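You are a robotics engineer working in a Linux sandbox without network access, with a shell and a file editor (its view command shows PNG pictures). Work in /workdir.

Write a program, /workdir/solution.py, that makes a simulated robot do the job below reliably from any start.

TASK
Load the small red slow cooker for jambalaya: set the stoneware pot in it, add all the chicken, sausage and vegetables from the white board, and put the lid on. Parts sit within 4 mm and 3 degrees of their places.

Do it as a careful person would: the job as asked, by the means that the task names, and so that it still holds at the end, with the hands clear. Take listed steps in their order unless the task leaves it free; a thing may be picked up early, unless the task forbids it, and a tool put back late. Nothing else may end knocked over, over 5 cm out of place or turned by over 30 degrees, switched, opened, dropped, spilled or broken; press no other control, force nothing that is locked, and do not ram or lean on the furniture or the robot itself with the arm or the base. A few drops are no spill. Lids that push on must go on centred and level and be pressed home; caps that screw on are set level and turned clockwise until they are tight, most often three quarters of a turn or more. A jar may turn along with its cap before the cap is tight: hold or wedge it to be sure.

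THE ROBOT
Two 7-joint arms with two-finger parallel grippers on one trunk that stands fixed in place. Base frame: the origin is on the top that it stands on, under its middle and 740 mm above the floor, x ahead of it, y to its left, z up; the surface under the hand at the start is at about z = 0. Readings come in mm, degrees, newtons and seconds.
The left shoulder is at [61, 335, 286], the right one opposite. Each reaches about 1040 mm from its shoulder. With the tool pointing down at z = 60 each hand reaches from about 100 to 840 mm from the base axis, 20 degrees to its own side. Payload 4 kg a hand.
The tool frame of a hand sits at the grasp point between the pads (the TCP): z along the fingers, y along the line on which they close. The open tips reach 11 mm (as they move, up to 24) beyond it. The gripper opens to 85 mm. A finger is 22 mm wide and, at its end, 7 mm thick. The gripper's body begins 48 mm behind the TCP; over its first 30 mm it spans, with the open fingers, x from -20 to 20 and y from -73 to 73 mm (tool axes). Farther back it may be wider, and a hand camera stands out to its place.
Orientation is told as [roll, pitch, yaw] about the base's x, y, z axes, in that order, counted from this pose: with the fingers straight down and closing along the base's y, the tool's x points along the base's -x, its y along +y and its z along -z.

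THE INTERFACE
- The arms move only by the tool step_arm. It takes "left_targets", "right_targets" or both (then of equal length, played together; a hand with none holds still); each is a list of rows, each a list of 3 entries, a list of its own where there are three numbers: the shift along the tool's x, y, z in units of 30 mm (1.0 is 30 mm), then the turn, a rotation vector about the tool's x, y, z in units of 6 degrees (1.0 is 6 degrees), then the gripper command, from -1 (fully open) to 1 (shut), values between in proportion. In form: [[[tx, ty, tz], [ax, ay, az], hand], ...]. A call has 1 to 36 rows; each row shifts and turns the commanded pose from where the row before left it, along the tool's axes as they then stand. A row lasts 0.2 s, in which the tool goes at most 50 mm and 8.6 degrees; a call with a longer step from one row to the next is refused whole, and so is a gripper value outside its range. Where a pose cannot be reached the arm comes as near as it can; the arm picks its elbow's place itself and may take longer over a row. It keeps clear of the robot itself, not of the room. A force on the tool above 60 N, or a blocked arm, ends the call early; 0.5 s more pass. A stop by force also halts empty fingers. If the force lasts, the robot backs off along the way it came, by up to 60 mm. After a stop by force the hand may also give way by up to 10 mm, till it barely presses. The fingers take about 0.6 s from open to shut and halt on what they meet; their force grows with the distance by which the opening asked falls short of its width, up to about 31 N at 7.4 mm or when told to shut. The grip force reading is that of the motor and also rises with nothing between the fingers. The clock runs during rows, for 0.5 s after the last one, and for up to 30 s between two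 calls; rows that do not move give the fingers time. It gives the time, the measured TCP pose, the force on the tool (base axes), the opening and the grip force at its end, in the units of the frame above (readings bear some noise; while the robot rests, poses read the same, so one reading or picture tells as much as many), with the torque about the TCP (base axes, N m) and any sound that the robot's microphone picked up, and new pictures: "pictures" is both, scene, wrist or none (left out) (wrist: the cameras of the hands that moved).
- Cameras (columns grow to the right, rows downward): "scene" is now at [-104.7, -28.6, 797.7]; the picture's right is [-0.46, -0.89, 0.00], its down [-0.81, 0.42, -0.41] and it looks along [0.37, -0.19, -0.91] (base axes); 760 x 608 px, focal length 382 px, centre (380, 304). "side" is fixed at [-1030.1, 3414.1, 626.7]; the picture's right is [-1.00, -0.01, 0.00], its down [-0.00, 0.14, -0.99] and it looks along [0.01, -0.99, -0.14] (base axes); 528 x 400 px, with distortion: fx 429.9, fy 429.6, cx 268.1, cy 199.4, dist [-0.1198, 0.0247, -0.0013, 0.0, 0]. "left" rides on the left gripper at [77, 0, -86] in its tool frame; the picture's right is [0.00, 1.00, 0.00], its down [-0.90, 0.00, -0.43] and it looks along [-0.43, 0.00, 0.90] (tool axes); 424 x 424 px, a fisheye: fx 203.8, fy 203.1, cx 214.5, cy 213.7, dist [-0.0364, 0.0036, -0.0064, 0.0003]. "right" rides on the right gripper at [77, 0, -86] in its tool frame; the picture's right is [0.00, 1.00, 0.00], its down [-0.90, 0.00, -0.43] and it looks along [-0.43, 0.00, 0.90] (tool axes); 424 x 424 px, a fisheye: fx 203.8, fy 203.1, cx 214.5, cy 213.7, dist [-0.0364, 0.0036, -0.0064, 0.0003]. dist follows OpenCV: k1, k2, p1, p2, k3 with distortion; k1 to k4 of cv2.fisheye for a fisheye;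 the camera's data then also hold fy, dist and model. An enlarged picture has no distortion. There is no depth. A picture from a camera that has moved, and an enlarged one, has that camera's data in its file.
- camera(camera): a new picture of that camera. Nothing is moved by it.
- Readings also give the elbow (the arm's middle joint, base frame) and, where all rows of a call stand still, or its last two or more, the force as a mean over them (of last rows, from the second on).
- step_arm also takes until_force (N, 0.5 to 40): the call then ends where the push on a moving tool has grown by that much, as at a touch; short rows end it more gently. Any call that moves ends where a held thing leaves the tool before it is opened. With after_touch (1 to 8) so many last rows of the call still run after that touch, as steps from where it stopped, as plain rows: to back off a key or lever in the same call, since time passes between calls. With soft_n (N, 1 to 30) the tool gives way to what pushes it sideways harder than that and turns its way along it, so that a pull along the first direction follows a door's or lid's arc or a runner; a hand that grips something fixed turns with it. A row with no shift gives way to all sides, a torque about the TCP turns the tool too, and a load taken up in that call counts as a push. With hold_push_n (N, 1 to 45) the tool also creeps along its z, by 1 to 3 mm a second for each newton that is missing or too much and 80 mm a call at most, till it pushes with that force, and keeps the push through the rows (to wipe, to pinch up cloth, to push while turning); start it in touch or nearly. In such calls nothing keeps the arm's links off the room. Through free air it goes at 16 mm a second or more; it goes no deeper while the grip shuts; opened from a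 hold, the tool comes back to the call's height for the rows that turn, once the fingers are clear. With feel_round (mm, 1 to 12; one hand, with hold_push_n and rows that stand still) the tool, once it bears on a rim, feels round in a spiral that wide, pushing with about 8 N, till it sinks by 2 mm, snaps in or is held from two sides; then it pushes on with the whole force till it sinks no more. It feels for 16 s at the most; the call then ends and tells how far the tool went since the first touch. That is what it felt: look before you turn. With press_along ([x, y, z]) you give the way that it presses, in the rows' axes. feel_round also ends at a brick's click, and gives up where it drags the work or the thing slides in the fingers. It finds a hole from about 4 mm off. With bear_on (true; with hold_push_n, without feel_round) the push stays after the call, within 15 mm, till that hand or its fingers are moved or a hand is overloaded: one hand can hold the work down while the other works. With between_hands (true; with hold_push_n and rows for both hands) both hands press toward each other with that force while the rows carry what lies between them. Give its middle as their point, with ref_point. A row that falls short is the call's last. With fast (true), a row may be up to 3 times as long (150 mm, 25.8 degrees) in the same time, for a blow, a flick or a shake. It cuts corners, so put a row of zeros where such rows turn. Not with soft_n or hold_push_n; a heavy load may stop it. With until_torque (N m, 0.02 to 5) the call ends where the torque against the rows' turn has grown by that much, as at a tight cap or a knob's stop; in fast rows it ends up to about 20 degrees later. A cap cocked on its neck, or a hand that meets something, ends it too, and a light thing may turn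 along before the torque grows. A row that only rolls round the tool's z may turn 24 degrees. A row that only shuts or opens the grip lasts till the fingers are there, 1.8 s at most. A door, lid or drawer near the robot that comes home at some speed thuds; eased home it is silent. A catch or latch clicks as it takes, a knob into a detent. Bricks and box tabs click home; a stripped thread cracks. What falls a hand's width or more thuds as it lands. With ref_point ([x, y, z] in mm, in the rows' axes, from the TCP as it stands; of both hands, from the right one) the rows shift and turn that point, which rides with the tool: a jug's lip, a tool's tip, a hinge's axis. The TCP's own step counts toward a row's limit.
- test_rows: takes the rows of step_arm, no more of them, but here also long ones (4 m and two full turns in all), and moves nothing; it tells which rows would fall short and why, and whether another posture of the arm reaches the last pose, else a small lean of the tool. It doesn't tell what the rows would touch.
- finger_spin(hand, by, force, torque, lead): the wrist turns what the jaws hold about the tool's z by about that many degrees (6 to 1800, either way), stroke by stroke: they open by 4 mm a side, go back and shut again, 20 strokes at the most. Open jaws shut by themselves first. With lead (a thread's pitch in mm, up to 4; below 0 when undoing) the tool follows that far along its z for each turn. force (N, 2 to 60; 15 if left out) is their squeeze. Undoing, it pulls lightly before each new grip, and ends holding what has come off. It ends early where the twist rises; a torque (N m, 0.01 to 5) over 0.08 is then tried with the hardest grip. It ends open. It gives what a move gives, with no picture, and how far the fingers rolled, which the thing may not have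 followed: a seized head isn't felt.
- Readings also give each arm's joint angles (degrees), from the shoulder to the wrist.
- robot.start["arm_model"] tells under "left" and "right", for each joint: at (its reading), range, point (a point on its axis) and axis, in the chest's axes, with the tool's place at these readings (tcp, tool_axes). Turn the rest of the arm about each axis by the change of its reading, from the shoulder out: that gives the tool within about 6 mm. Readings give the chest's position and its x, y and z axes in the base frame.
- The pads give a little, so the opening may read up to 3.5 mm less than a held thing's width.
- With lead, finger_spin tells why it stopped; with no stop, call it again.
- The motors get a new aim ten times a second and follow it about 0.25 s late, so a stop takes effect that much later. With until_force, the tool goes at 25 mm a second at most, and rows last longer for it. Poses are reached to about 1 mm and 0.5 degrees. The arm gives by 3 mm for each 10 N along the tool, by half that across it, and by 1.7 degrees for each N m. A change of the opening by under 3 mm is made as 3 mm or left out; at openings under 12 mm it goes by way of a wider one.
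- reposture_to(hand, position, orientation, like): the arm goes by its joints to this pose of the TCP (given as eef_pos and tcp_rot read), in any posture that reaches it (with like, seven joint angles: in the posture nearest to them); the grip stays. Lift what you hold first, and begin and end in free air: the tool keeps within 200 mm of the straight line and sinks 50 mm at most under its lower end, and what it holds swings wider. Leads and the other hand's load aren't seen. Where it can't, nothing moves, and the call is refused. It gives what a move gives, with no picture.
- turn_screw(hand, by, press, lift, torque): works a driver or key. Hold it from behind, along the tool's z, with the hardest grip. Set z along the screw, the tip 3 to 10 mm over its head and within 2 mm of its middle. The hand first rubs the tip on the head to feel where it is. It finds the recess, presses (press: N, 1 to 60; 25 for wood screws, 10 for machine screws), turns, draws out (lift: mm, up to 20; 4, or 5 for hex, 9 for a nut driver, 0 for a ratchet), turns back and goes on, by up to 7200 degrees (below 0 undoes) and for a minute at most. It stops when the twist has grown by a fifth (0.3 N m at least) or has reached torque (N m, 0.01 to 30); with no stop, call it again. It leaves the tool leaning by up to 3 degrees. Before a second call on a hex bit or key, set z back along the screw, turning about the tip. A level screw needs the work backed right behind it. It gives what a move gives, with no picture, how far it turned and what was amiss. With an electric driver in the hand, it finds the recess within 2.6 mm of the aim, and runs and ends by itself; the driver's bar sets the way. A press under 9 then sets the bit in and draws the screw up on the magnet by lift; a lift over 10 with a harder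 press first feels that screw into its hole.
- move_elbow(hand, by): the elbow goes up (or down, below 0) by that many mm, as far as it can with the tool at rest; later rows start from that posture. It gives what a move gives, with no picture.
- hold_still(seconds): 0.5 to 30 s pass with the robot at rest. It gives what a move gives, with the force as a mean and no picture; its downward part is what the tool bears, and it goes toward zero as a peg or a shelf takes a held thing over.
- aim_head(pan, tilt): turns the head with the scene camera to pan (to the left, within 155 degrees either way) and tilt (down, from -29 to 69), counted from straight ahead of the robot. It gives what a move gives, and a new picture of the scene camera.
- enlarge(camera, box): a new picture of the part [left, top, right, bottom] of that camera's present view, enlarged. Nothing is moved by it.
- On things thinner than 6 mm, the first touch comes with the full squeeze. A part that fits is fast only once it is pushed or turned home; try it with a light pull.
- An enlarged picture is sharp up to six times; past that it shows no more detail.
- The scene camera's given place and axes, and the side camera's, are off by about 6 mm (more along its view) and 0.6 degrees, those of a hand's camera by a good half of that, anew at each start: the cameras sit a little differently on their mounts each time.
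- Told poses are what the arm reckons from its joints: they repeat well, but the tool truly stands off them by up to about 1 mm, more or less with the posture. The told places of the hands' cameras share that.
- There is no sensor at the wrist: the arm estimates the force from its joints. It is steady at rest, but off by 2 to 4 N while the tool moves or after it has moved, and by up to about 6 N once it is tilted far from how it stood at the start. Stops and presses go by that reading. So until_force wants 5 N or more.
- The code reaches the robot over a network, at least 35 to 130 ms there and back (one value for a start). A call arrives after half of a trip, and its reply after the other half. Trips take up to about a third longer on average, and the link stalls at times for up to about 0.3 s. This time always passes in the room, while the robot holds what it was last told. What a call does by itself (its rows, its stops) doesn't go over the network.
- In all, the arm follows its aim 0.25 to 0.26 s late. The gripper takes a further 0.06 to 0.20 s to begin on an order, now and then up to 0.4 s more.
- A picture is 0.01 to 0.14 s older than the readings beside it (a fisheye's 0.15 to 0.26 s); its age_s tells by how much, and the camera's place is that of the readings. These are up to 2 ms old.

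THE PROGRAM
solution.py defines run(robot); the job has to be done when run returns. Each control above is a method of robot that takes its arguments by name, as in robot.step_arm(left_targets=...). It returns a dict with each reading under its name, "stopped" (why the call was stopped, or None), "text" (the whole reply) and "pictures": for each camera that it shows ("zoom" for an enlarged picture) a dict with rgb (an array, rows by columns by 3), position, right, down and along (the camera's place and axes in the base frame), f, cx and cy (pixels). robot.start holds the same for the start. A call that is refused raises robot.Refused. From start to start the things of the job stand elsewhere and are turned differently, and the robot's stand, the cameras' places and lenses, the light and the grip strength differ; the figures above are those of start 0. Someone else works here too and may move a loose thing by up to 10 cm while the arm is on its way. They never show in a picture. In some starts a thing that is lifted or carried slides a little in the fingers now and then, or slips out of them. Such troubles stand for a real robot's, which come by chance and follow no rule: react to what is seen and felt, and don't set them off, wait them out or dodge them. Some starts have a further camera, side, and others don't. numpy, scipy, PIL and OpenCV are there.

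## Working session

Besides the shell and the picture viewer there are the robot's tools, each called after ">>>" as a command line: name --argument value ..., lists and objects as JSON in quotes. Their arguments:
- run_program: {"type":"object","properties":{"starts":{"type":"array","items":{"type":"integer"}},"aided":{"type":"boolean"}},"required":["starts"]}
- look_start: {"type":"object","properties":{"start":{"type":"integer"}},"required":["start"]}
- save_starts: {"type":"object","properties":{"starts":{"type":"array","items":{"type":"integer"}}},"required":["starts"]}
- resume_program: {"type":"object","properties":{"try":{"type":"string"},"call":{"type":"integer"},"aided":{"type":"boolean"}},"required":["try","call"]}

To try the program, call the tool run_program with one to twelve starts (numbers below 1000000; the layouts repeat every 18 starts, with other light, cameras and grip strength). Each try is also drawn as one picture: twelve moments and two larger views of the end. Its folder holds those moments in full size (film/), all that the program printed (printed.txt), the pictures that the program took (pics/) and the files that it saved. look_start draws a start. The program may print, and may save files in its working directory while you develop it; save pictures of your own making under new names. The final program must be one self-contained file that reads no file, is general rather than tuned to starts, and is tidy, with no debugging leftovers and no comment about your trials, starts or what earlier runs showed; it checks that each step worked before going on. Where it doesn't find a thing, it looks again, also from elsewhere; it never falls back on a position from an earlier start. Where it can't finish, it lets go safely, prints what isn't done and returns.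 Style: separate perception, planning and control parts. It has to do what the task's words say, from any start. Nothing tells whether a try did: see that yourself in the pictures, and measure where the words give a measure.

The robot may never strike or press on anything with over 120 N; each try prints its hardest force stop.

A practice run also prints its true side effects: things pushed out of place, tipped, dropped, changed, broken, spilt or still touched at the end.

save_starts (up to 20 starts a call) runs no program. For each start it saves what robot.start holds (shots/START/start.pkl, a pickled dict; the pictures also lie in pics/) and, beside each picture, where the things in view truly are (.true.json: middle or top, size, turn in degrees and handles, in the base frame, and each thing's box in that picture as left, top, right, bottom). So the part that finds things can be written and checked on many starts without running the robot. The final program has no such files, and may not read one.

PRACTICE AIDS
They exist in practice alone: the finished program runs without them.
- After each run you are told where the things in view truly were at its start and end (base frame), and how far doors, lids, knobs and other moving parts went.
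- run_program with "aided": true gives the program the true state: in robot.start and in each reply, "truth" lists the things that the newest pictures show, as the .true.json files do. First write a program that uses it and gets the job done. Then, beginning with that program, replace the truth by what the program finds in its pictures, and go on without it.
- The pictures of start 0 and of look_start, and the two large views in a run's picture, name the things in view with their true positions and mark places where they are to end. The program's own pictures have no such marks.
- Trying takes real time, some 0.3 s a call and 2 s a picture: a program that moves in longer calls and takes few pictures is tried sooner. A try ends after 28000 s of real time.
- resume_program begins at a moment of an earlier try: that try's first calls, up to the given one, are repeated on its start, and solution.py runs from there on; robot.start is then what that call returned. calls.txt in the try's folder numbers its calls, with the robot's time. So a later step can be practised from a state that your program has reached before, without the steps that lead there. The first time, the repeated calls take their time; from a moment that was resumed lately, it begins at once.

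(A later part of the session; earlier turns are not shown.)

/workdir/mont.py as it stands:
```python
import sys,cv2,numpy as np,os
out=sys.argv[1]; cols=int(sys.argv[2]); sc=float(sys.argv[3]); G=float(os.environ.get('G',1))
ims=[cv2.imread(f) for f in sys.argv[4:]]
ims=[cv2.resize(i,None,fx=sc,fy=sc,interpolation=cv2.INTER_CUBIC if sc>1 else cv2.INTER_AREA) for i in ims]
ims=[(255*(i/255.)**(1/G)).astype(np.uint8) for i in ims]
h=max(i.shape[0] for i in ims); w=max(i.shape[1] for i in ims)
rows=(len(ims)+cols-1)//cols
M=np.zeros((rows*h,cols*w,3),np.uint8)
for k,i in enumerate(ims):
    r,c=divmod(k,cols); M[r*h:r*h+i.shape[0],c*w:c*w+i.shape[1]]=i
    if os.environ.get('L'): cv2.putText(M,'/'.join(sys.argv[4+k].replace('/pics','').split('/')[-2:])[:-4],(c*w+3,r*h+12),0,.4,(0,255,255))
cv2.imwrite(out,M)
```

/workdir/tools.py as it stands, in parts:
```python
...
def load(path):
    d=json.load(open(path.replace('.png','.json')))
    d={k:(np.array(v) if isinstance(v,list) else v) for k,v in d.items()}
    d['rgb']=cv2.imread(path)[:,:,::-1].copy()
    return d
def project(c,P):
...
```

View /workdir/start0/pics/000_scene.png

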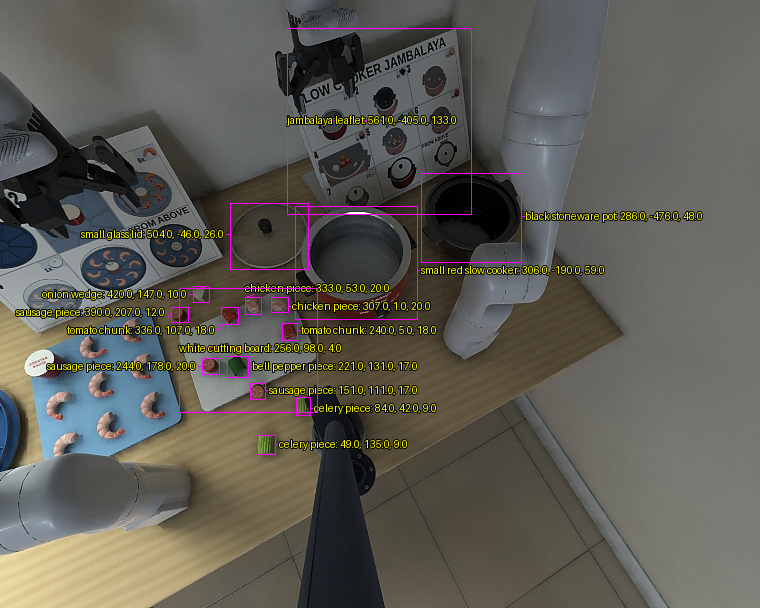

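View /workdir/v/a.png

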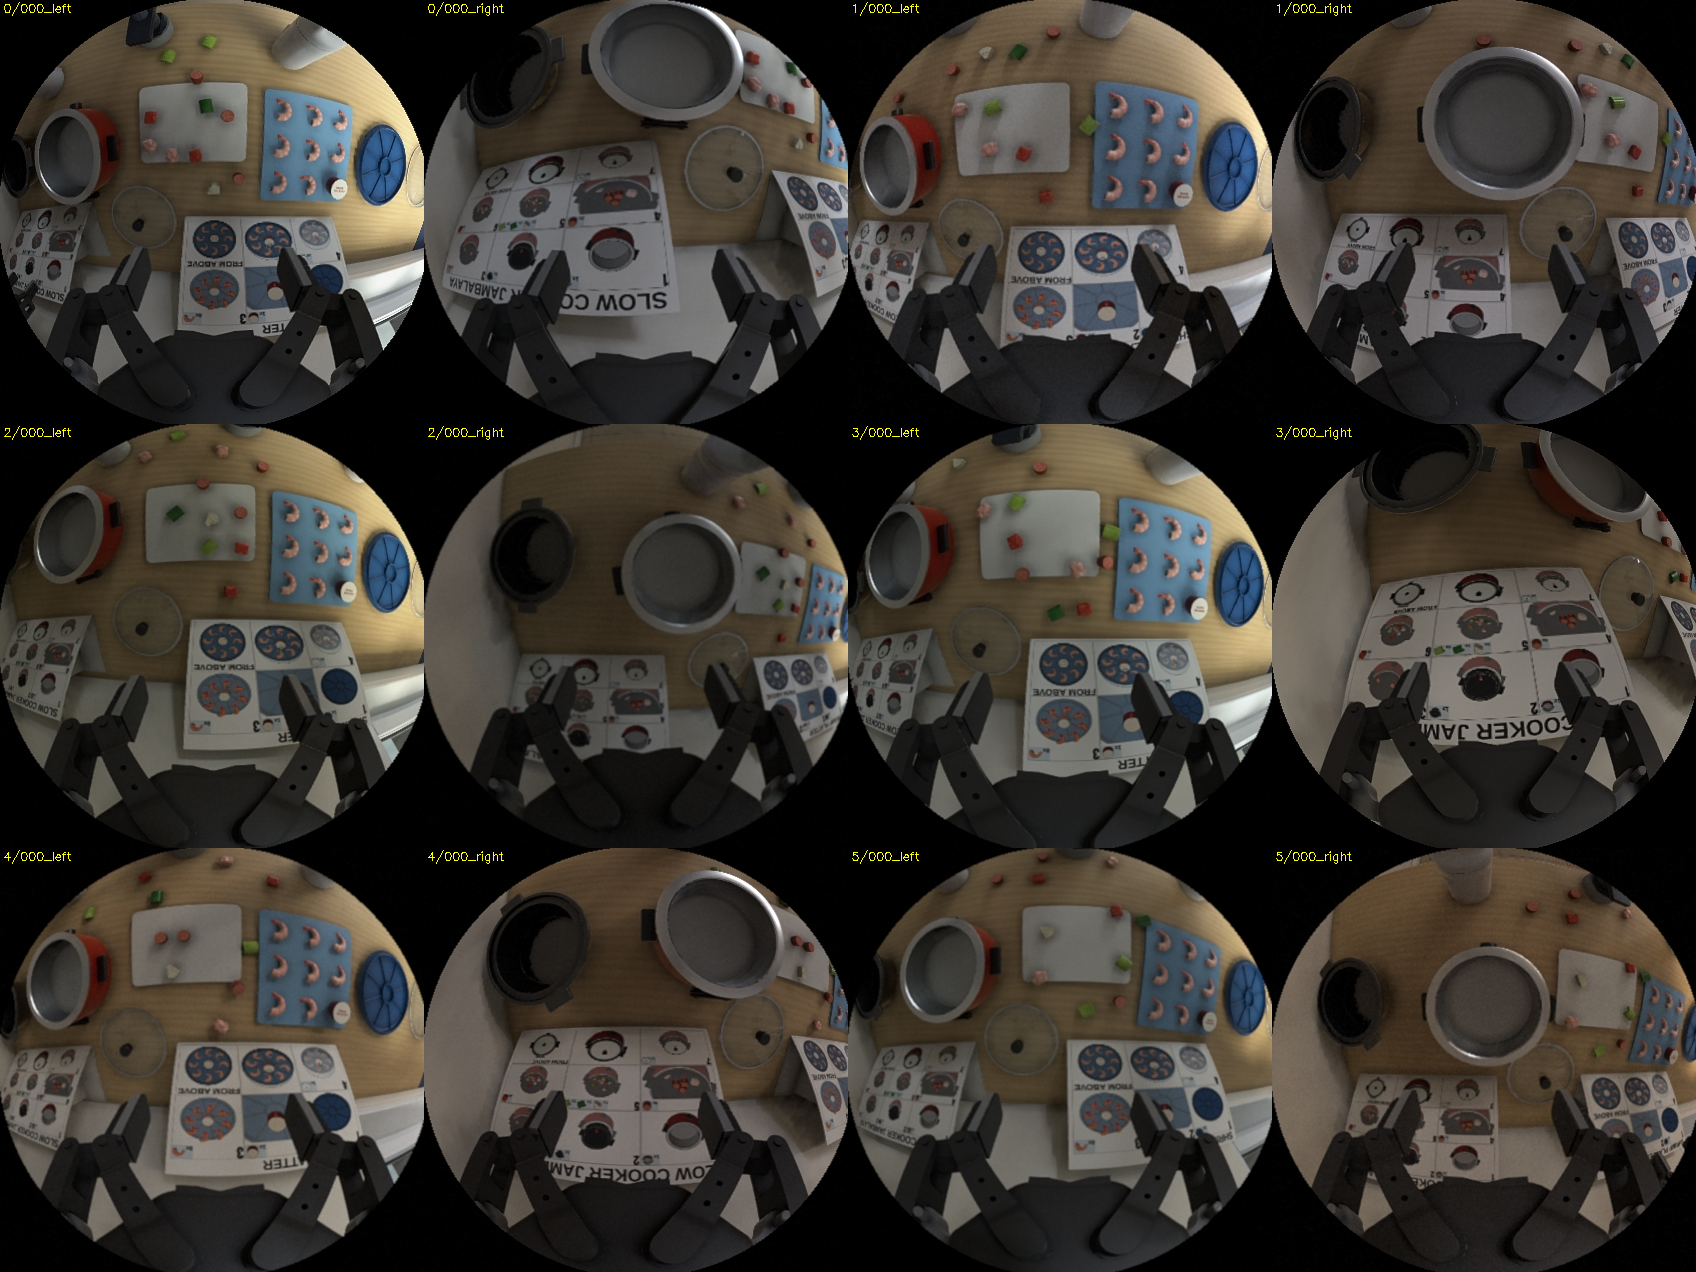

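```bash
cd /workdir && cat > lay.py <<'E'
import json,glob,pickle,numpy as np
def things(s):
    T={}
    for f in sorted(glob.glob(f'shots/{s}/pics/*.true.json')):
        for t in json.load(open(f))['things']:
            T[(t['name'],tuple(t.get('centre',t.get('top',[]))))]=t
    return list(T.values())
if __name__=='__main__':
  for s in range(18):
    T=things(s);st=pickle.load(open(f'shots/{s}/start.pkl','rb'))
    g=lambda n:[(int(t['centre'][0]),int(t['centre'][1]),int(t['yaw'])) for t in T if n in t['name'] and 'size' in t]
    F=np.array([t['centre'] for t in T if t['name'].split()[-1] in('piece','chunk','wedge')])
    print(s,'pot',g('stoneware'),'ck',g('slow cooker'),'lid',g('small glass'),'bd',g('board'),'leaf',g('leaflet'),len(F),'x',F[:,0].min(),F[:,0].max(),'y',F[:,1].min(),F[:,1].max(),'L',np.round(st['left_eef_pos']),'R',np.round(st['right_eef_pos']))
E
python lay.py
```

```text
0 pot [(286, -476, -84)] ck [(306, -190, -90)] lid [(504, -46, -95)] bd [(256, 98, -90)] leaf [(561, -405, -86)] 11 x 49.0 420.0 y 1.0 207.0 L [345. 150. 385.] R [ 490. -234.  322.]
1 pot [(320, -481, -138)] ck [(356, -140, -90)] lid [(567, 5, -99)] bd [] leaf [(634, -331, -90)] 11 x 102.0 469.0 y -172.0 300.0 L [388. 248. 336.] R [ 428. -168.  306.]
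2 pot [(242, -705, -7)] ck [(304, -391, -83)] lid [(555, -243, -90)] bd [] leaf [(642, 85, -90)] 11 x 44.0 475.0 y -236.0 42.0 L [454. -70. 386.] R [ 324. -476.  379.]
3 pot [(265, -552, -100)] ck [(264, -250, -86)] lid [(509, -95, -81)] bd [(256, 48, -90)] leaf [(579, -447, -85)] 11 x 44.0 433.0 y -142.0 197.0 L [364.  96. 348.] R [ 514. -435.  301.]
4 pot [(368, -611, 26)] ck [(356, -290, -90)] lid [(548, -149, -100)] bd [] leaf [(642, -490, -90), (642, 185, -90)] 11 x 75.0 505.0 y -258.0 200.0 L [455.  66. 379.] R [ 506. -430.  324.]
5 pot [(315, -614, 31)] ck [(354, -290, -90)] lid [(548, -142, -95)] bd [(306, -2, -90)] leaf [] 11 x 52.0 471.0 y -192.0 154.0 L [458. -33. 386.] R [ 354. -293.  385.]
6 pot [(263, -520, 11)] ck [(306, -240, -90)] lid [(541, -111, -87)] bd [] leaf [(592, 235, -90)] 11 x 8.0 449.0 y -147.0 196.0 L [451.  93. 312.] R [ 391. -243.  376.]
7 pot [(264, -494, 106)] ck [(356, -190, -90)] lid [(539, -57, -92)] bd [] leaf [] 11 x 83.0 504.0 y -141.0 259.0 L [407. 212. 279.] R [ 501. -213.  282.]
8 pot [(217, -573, -170)] ck [(356, -290, -90)] lid [(574, -150, -95)] bd [] leaf [(642, 185, -90), (606, -487, -93)] 11 x 124.0 467.0 y -252.0 130.0 L [543.  -3. 313.] R [ 384. -507.  362.]
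9 pot [(271, -484, -89)] ck [(356, -190, -90)] lid [(587, -60, -88)] bd [] leaf [(634, -407, -91), (642, 285, -90)] 11 x 150.0 505.0 y -118.0 266.0 L [538.  72. 327.] R [ 447. -310.  290.]
10 pot [(186, -590, -92)] ck [(356, -290, -90)] lid [(571, -150, -99)] bd [(306, -2, -90)] leaf [] 11 x 106.0 484.0 y -78.0 134.0 L [363.  98. 356.] R [ 466. -279.  334.]
11 pot [(320, -592, 9)] ck [(301, -284, -88)] lid [(523, -157, -90)] bd [] leaf [(584, -493, -92), (592, 185, -90)] 11 x 3.0 425.0 y -160.0 116.0 L [460.  19. 377.] R [ 443. -444.  282.]
12 pot [(293, -460, -38)] ck [(340, -136, -93)] lid [(537, -8, -85)] bd [(306, 148, -90)] leaf [] 11 x 54.0 488.0 y -116.0 243.0 L [429. 166. 337.] R [ 439. -136.  324.]
13 pot [(387, -570, 2)] ck [(310, -291, -84)] lid [(582, -147, 93)] bd [] leaf [(643, -478, -89)] 11 x 81.0 476.0 y -163.0 147.0 L [459. -24. 387.] R [ 426. -454.  287.]
14 pot [(372, -535, -10)] ck [(351, -252, -90)] lid [(576, -102, -99)] bd [] leaf [(642, 235, -90)] 11 x 106.0 492.0 y -206.0 198.0 L [452.  84. 349.] R [ 377. -263.  363.]
15 pot [(343, -520, 151)] ck [(356, -190, -90)] lid [(528, -25, -90)] bd [] leaf [(642, 285, -90)] 11 x 88.0 490.0 y -57.0 270.0 L [496. 223. 301.] R [ 430. -162.  344.]
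16 pot [(343, -413, 168)] ck [(228, -102, 97)] lid [(542, 59, -82)] bd [] leaf [] 11 x 89.0 483.0 y -210.0 338.0 L [371. 448. 337.] R [376. -15. 286.]
17 pot [(304, -911, 144)] ck [(234, -592, -171)] lid [(604, -450, -81)] bd [] leaf [(642, -115, -90)] 11 x 123.0 463.0 y -615.0 -156.0 L [541. -50. 298.] R [ 388. -559.  336.]
```

>>> save_starts --starts '[18,19,20,21,22,23,24,25,26,27,28,29,30,31,32,33,34,35,36,37]'

```text
shots/18: start.pkl, pics/000_scene.true.json, pics/000_right.true.json, pics/000_left.true.json, pics/000_side.true.json
shots/19: start.pkl, pics/000_scene.true.json, pics/000_right.true.json, pics/000_left.true.json, pics/000_side.true.json
shots/20: start.pkl, pics/000_scene.true.json, pics/000_right.true.json, pics/000_left.true.json, pics/000_side.true.json
shots/21: start.pkl, pics/000_scene.true.json, pics/000_right.true.json, pics/000_left.true.json, pics/000_side.true.json
shots/22: start.pkl, pics/000_scene.true.json, pics/000_right.true.json, pics/000_left.true.json, pics/000_side.true.json
shots/23: start.pkl, pics/000_scene.true.json, pics/000_right.true.json, pics/000_left.true.json, pics/000_side.true.json
shots/24: start.pkl, pics/000_scene.true.json, pics/000_right.true.json, pics/000_left.true.json, pics/000_side.true.json
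shots/25: start.pkl, pics/000_scene.true.json, pics/000_right.true.json, pics/000_left.true.json, pics/000_side.true.json
shots/26: start.pkl, pics/000_scene.true.json, pics/000_right.true.json, pics/000_left.true.json, pics/000_side.true.json
shots/27: start.pkl, pics/000_scene.true.json, pics/000_right.true.json, pics/000_left.true.json, pics/000_side.true.json
shots/28: start.pkl, pics/000_scene.true.json, pics/000_right.true.json, pics/000_left.true.json, pics/000_side.true.json
shots/29: start.pkl, pics/000_scene.true.json, pics/000_right.true.json, pics/000_left.true.json, pics/000_side.true.json
shots/30: start.pkl, pics/000_scene.true.json, pics/000_right.true.json, pics/000_left.true.json, pics/000_side.true.json
shots/31: start.pkl, pics/000_scene.true.json, pics/000_right.true.json, pics/000_left.true.json, pics/000_side.true.json
shots/32: start.pkl, pics/000_scene.true.json, pics/000_right.true.json, pics/000_left.true.json, pics/000_side.true.json
shots/33: start.pkl, pics/000_scene.true.json, pics/000_right.true.json, pics/000_left.true.json, pics/000_side.true.json
shots/34: start.pkl, pics/000_scene.true.json, pics/000_right.true.json, pics/000_left.true.json, pics/000_side.true.json
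shots/35: start.pkl, pics/000_scene.true.json, pics/000_right.true.json, pics/000_left.true.json, pics/000_side.true.json
shots/36: start.pkl, pics/000_scene.true.json, pics/000_right.true.json, pics/000_left.true.json, pics/000_side.true.json
shots/37: start.pkl, pics/000_scene.true.json, pics/000_right.true.json, pics/000_left.true.json, pics/000_side.true.json
```

>>> save_starts --starts '[38,39,40,41,42,43,44,45,46,47,48,49,50,51,52,53,70,71,88,89]'

```text
shots/38: start.pkl, pics/000_scene.true.json, pics/000_right.true.json, pics/000_left.true.json, pics/000_side.true.json
shots/39: start.pkl, pics/000_scene.true.json, pics/000_right.true.json, pics/000_left.true.json, pics/000_side.true.json
shots/40: start.pkl, pics/000_scene.true.json, pics/000_right.true.json, pics/000_left.true.json, pics/000_side.true.json
shots/41: start.pkl, pics/000_scene.true.json, pics/000_right.true.json, pics/000_left.true.json, pics/000_side.true.json
shots/42: start.pkl, pics/000_scene.true.json, pics/000_right.true.json, pics/000_left.true.json, pics/000_side.true.json
shots/43: start.pkl, pics/000_scene.true.json, pics/000_right.true.json, pics/000_left.true.json, pics/000_side.true.json
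shots/44: start.pkl, pics/000_scene.true.json, pics/000_right.true.json, pics/000_left.true.json, pics/000_side.true.json
shots/45: start.pkl, pics/000_scene.true.json, pics/000_right.true.json, pics/000_left.true.json, pics/000_side.true.json
shots/46: start.pkl, pics/000_scene.true.json, pics/000_right.true.json, pics/000_left.true.json, pics/000_side.true.json
shots/47: start.pkl, pics/000_scene.true.json, pics/000_right.true.json, pics/000_left.true.json, pics/000_side.true.json
shots/48: start.pkl, pics/000_scene.true.json, pics/000_right.true.json, pics/000_left.true.json, pics/000_side.true.json
shots/49: start.pkl, pics/000_scene.true.json, pics/000_right.true.json, pics/000_left.true.json, pics/000_side.true.json
shots/50: start.pkl, pics/000_scene.true.json, pics/000_right.true.json, pics/000_left.true.json, pics/000_side.true.json
shots/51: start.pkl, pics/000_scene.true.json, pics/000_right.true.json, pics/000_left.true.json, pics/000_side.true.json
shots/52: start.pkl, pics/000_scene.true.json, pics/000_right.true.json, pics/000_left.true.json, pics/000_side.true.json
shots/53: start.pkl, pics/000_scene.true.json, pics/000_right.true.json, pics/000_left.true.json, pics/000_side.true.json
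shots/70: start.pkl, pics/000_scene.true.json, pics/000_right.true.json, pics/000_left.true.json, pics/000_side.true.json
shots/71: start.pkl, pics/000_scene.true.json, pics/000_right.true.json, pics/000_left.true.json, pics/000_side.true.json
shots/88: start.pkl, pics/000_scene.true.json, pics/000_right.true.json, pics/000_left.true.json, pics/000_side.true.json
shots/89: start.pkl, pics/000_scene.true.json, pics/000_right.true.json, pics/000_left.true.json, pics/000_side.true.json
```

```bash
cd /workdir && python - <<'E'
import pickle,numpy as np,glob,os
from lay import things
for s in (0,18,36,16,34,52,70,17,35,53):
    T=things(s);st=pickle.load(open(f'shots/{s}/start.pkl','rb'))
    g=lambda n:[(int(t['centre'][0]),int(t['centre'][1]),int(t['yaw'])) for t in T if n in t['name'] and 'size' in t]
    print(s,g('stoneware'),g('slow cooker'),g('small glass'),g('onion'),st['left_eef_pos'],st['right_eef_pos'],st['right_tcp_rot'],st['right_joint angles'])
print({k:(v if k!='rgb' else v.shape) for k,v in st['pictures']['left'].items()})
E
L=1 python mont.py v/a.png 4 1 shots/{16,34,17,35,24,29}/pics/000_{left,right}.png
```

```text
0 [(286, -476, -84)] [(306, -190, -90)] [(504, -46, -95)] [(420, 147, 121)] [345.2, 149.7, 384.8] [490.4, -233.9, 322.1] [0.0, -0.1, 0.1] [-25.5, 30.1, -63.5, 80.4, 26.8, 85.5, 143.3]
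18 [(286, -476, -84)] [(306, -190, -90)] [(504, -46, -95)] [(420, 147, 121)] [500.5, 210.9, 298.8] [421.3, -184.7, 328.8] [0.1, -0.1, 0.0] [-20.6, 19.2, -58.2, 88.8, 16.5, 81.0, 141.3]
36 [(286, -476, -84)] [(306, -190, -90)] [(504, -46, -95)] [(420, 147, 121)] [405.3, 217.7, 337.0] [415.1, -198.7, 353.0] [0.0, -0.2, 0.0] [-30.1, 21.7, -72.0, 86.6, 20.7, 86.4, 138.1]
16 [(343, -413, 168)] [(228, -102, 97)] [(542, 59, -82)] [(474, 236, -77)] [371.2, 448.3, 337.2] [376.1, -14.9, 286.5] [0.1, 0.1, 0.0] [40.3, 20.2, -6.3, 85.6, 2.1, 74.3, 133.3]
34 [(343, -413, 168)] [(228, -102, 97)] [(542, 59, -82)] [(474, 237, -77)] [403.3, 480.4, 372.7] [374.4, 34.1, 316.5] [0.1, 0.0, 0.0] [48.9, 23.8, -0.1, 74.4, 0.0, 81.8, 131.0]
52 [(343, -413, 168)] [(228, -102, 97)] [(542, 59, -82)] [(474, 237, -77)] [378.7, 500.3, 356.7] [375.8, 18.2, 283.4] [0.0, 0.0, 0.1] [47.3, 23.2, -0.4, 81.5, 0.1, 75.2, 132.3]
70 [(343, -413, 168)] [(228, -102, 97)] [(542, 59, -82)] [(474, 236, -77)] [430.1, 456.1, 283.9] [373.8, 41.8, 305.6] [0.0, 0.0, 0.0] [49.4, 24.8, -0.4, 74.8, 0.2, 80.3, 130.2]
17 [(304, -911, 144)] [(234, -592, -171)] [(604, -450, -81)] [(451, -615, 113)] [540.8, -50.1, 298.1] [387.8, -559.0, 336.2] [0.0, 0.0, 0.0] [-15.8, 12.5, 24.7, 87.7, -5.2, 80.9, -139.2]
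35 [(304, -911, 144)] [(234, -592, -171)] [(604, -450, -81)] [(451, -615, 113)] [458.9, -29.7, 383.8] [360.5, -513.7, 341.2] [-0.1, 0.1, 0.0] [-4.3, 5.7, 30.6, 94.9, -2.8, 80.3, -144.7]
53 [(304, -911, 144)] [(234, -592, -171)] [(604, -450, -81)] [(451, -615, 113)] [458.9, -28.2, 387.7] [470.8, -484.5, 339.0] [0.0, 0.1, 0.0] [14.5, 22.1, 53.2, 80.8, -17.6, 85.8, -142.0]
{'position': array([382.1, -27.8, 473.5]), 'right': array([-1.0e-04,  1.0e+00, -1.1e-03]), 'down': array([9.031e-01, 5.000e-04, 4.295e-01]), 'along': array([ 4.295e-01, -8.000e-04, -9.031e-01]), 'f': 203.8, 'cx': 214.5, 'cy': 213.7, 'fy': 203.1, 'dist': array([-0.0364,  0.0036, -0.0064,  0.0003]), 'model': 'fisheye', 'age_s': 0.204, 'rgb': (424, 424, 3)}
```

View /workdir/v/a.png

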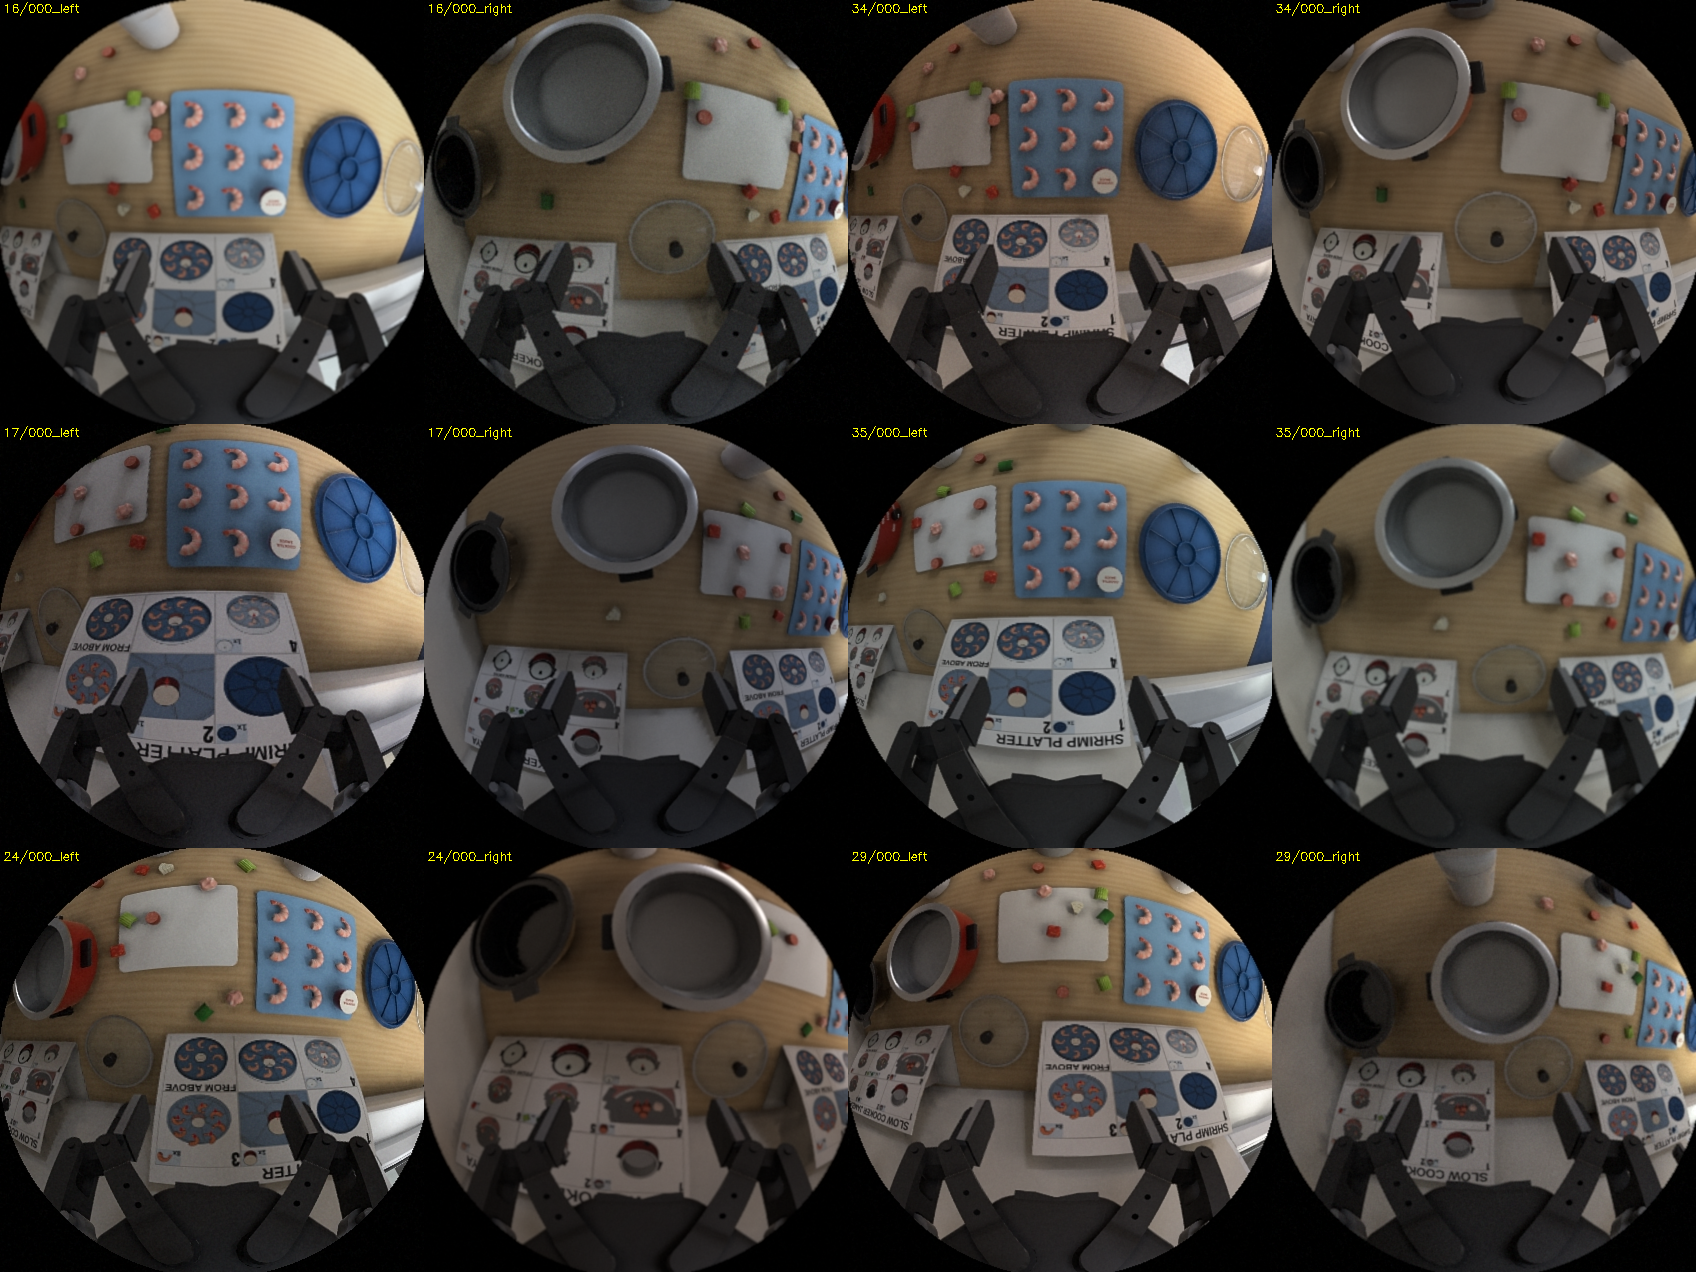

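```bash
cd /workdir && cat > col.py <<'E'
import numpy as np,cv2,glob,pickle,os,collections
from tools import *
from lay import things
S=sorted(int(s) for s in os.listdir('shots'))
def feat(rgb):
    l=np.log(rgb.astype(np.float32)+3)
    return np.stack([l.mean(-1),l[...,0]-l[...,1],l[...,2]-l[...,1]],-1)
rows=collections.defaultdict(list)
for s in S:
    T=things(s)
    for h in('left','right'):
        c=load(f'shots/{s}/pics/000_{h}.png');f=feat(cv2.GaussianBlur(c['rgb'].astype(np.float32),(0,0),.8))
        yy,xx=np.mgrid[:424,:424];ok=(np.hypot(xx-214,yy-214)<205)&(yy<240)
        w=f[...,1]-f[...,2];m=ok&(w>.35)&(w<1.3)&(f[...,0]>3)
        ref=np.median(f[m],0)
        for _ in range(5): m=ok&(np.hypot(f[...,1]-ref[1],f[...,2]-ref[2])<.12);ref=np.median(f[m],0)
        rows['wood'].append(ref)
        rows['woodspread'].append(f[ok&(np.hypot(f[...,1]-ref[1],f[...,2]-ref[2])<.22)].std(0))
        for t in T:
            if t['name'].split()[-1] in('piece','chunk','wedge','board','shrimp'):
                P=np.array(t['centre'])+[0,0,t['size'][2]/2-2]
                if np.linalg.norm(P[:2]-c['position'][:2])>330: continue
                if 'board' in t['name']: P=P+np.random.uniform(-1,1,(200,3))*[80,110,0]
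                uv=np.round(project(c,P)).astype(int).reshape(-1,2)
                if (uv>423).any() or (uv<0).any() or not ok[uv[:,1],uv[:,0]].all() or (h=='right' and uv[:,0].min()<300 and s%18!=16): continue
                rows[t['name']].append(np.median(f[uv[:,1],uv[:,0]],0)-ref)
np.set_printoptions(precision=2,suppress=True,linewidth=200)
for k,v in rows.items():
    v=np.array(v);print(f'{k:22s}',len(v),'L',np.percentile(v[:,0],[2,25,50,75,98]),'a',np.percentile(v[:,1],[2,25,50,75,98]),'b',np.percentile(v[:,2],[2,25,50,75,98]))
im=np.full((900,900,3),255,np.uint8)
C={'bel':(0,100,0),'cel':(0,220,150),'chi':(200,150,255),'sau':(30,60,130),'tom':(0,0,255),'oni':(0,200,255),'whi':(100,100,100),'coo':(255,0,0)}
for k,v in rows.items():
    if k[:3] in C:
        for p in v: cv2.circle(im,(int(500+p[1]*330),int(450-p[2]*500)),2,C[k[:3]],-1)
cv2.circle(im,(500,450),25,(0,0,0));cv2.imwrite('v/a.png',im)
E
python col.py
```

```text
wood                   116 L [3.9  4.09 4.2  4.35 4.75] a [0.11 0.16 0.19 0.21 0.25] b [-0.39 -0.34 -0.31 -0.29 -0.22]
woodspread             116 L [0.22 0.29 0.33 0.37 0.48] a [0.03 0.04 0.04 0.04 0.05] b [0.05 0.05 0.06 0.06 0.07]
chicken piece          145 L [-0.09  0.16  0.25  0.42  0.65] a [0.03 0.11 0.14 0.16 0.17] b [0.16 0.19 0.2  0.21 0.25]
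tomato chunk           129 L [-1.02 -0.59 -0.48 -0.35  0.02] a [0.42 0.74 0.81 0.87 0.95] b [-0.06  0.    0.04  0.08  0.16]
celery piece           126 L [-0.47 -0.16 -0.06  0.09  0.44] a [-0.37 -0.35 -0.34 -0.33 -0.27] b [-0.61 -0.55 -0.51 -0.42 -0.13]
bell pepper piece      58 L [-1.04 -0.82 -0.69 -0.59  0.17] a [-0.93 -0.81 -0.74 -0.66 -0.36] b [-0.62 -0.47 -0.4  -0.33  0.08]
onion wedge            57 L [-0.23  0.27  0.37  0.47  0.75] a [-0.16 -0.14 -0.13 -0.12 -0.08] b [0.1  0.14 0.16 0.16 0.18]
sausage piece          169 L [-0.53 -0.11 -0.01  0.09  0.34] a [0.23 0.31 0.34 0.36 0.45] b [0.01 0.12 0.13 0.15 0.18]
white cutting board    16 L [-0.16  0.32  0.44  0.48  0.61] a [-0.17 -0.17 -0.16 -0.15 -0.14] b [0.25 0.26 0.27 0.28 0.28]
cooked shrimp          26 L [-0.43 -0.18  0.11  0.31  0.57] a [-0.15  0.01  0.06  0.07  0.09] b [0.21 0.22 0.24 0.27 0.39]
```

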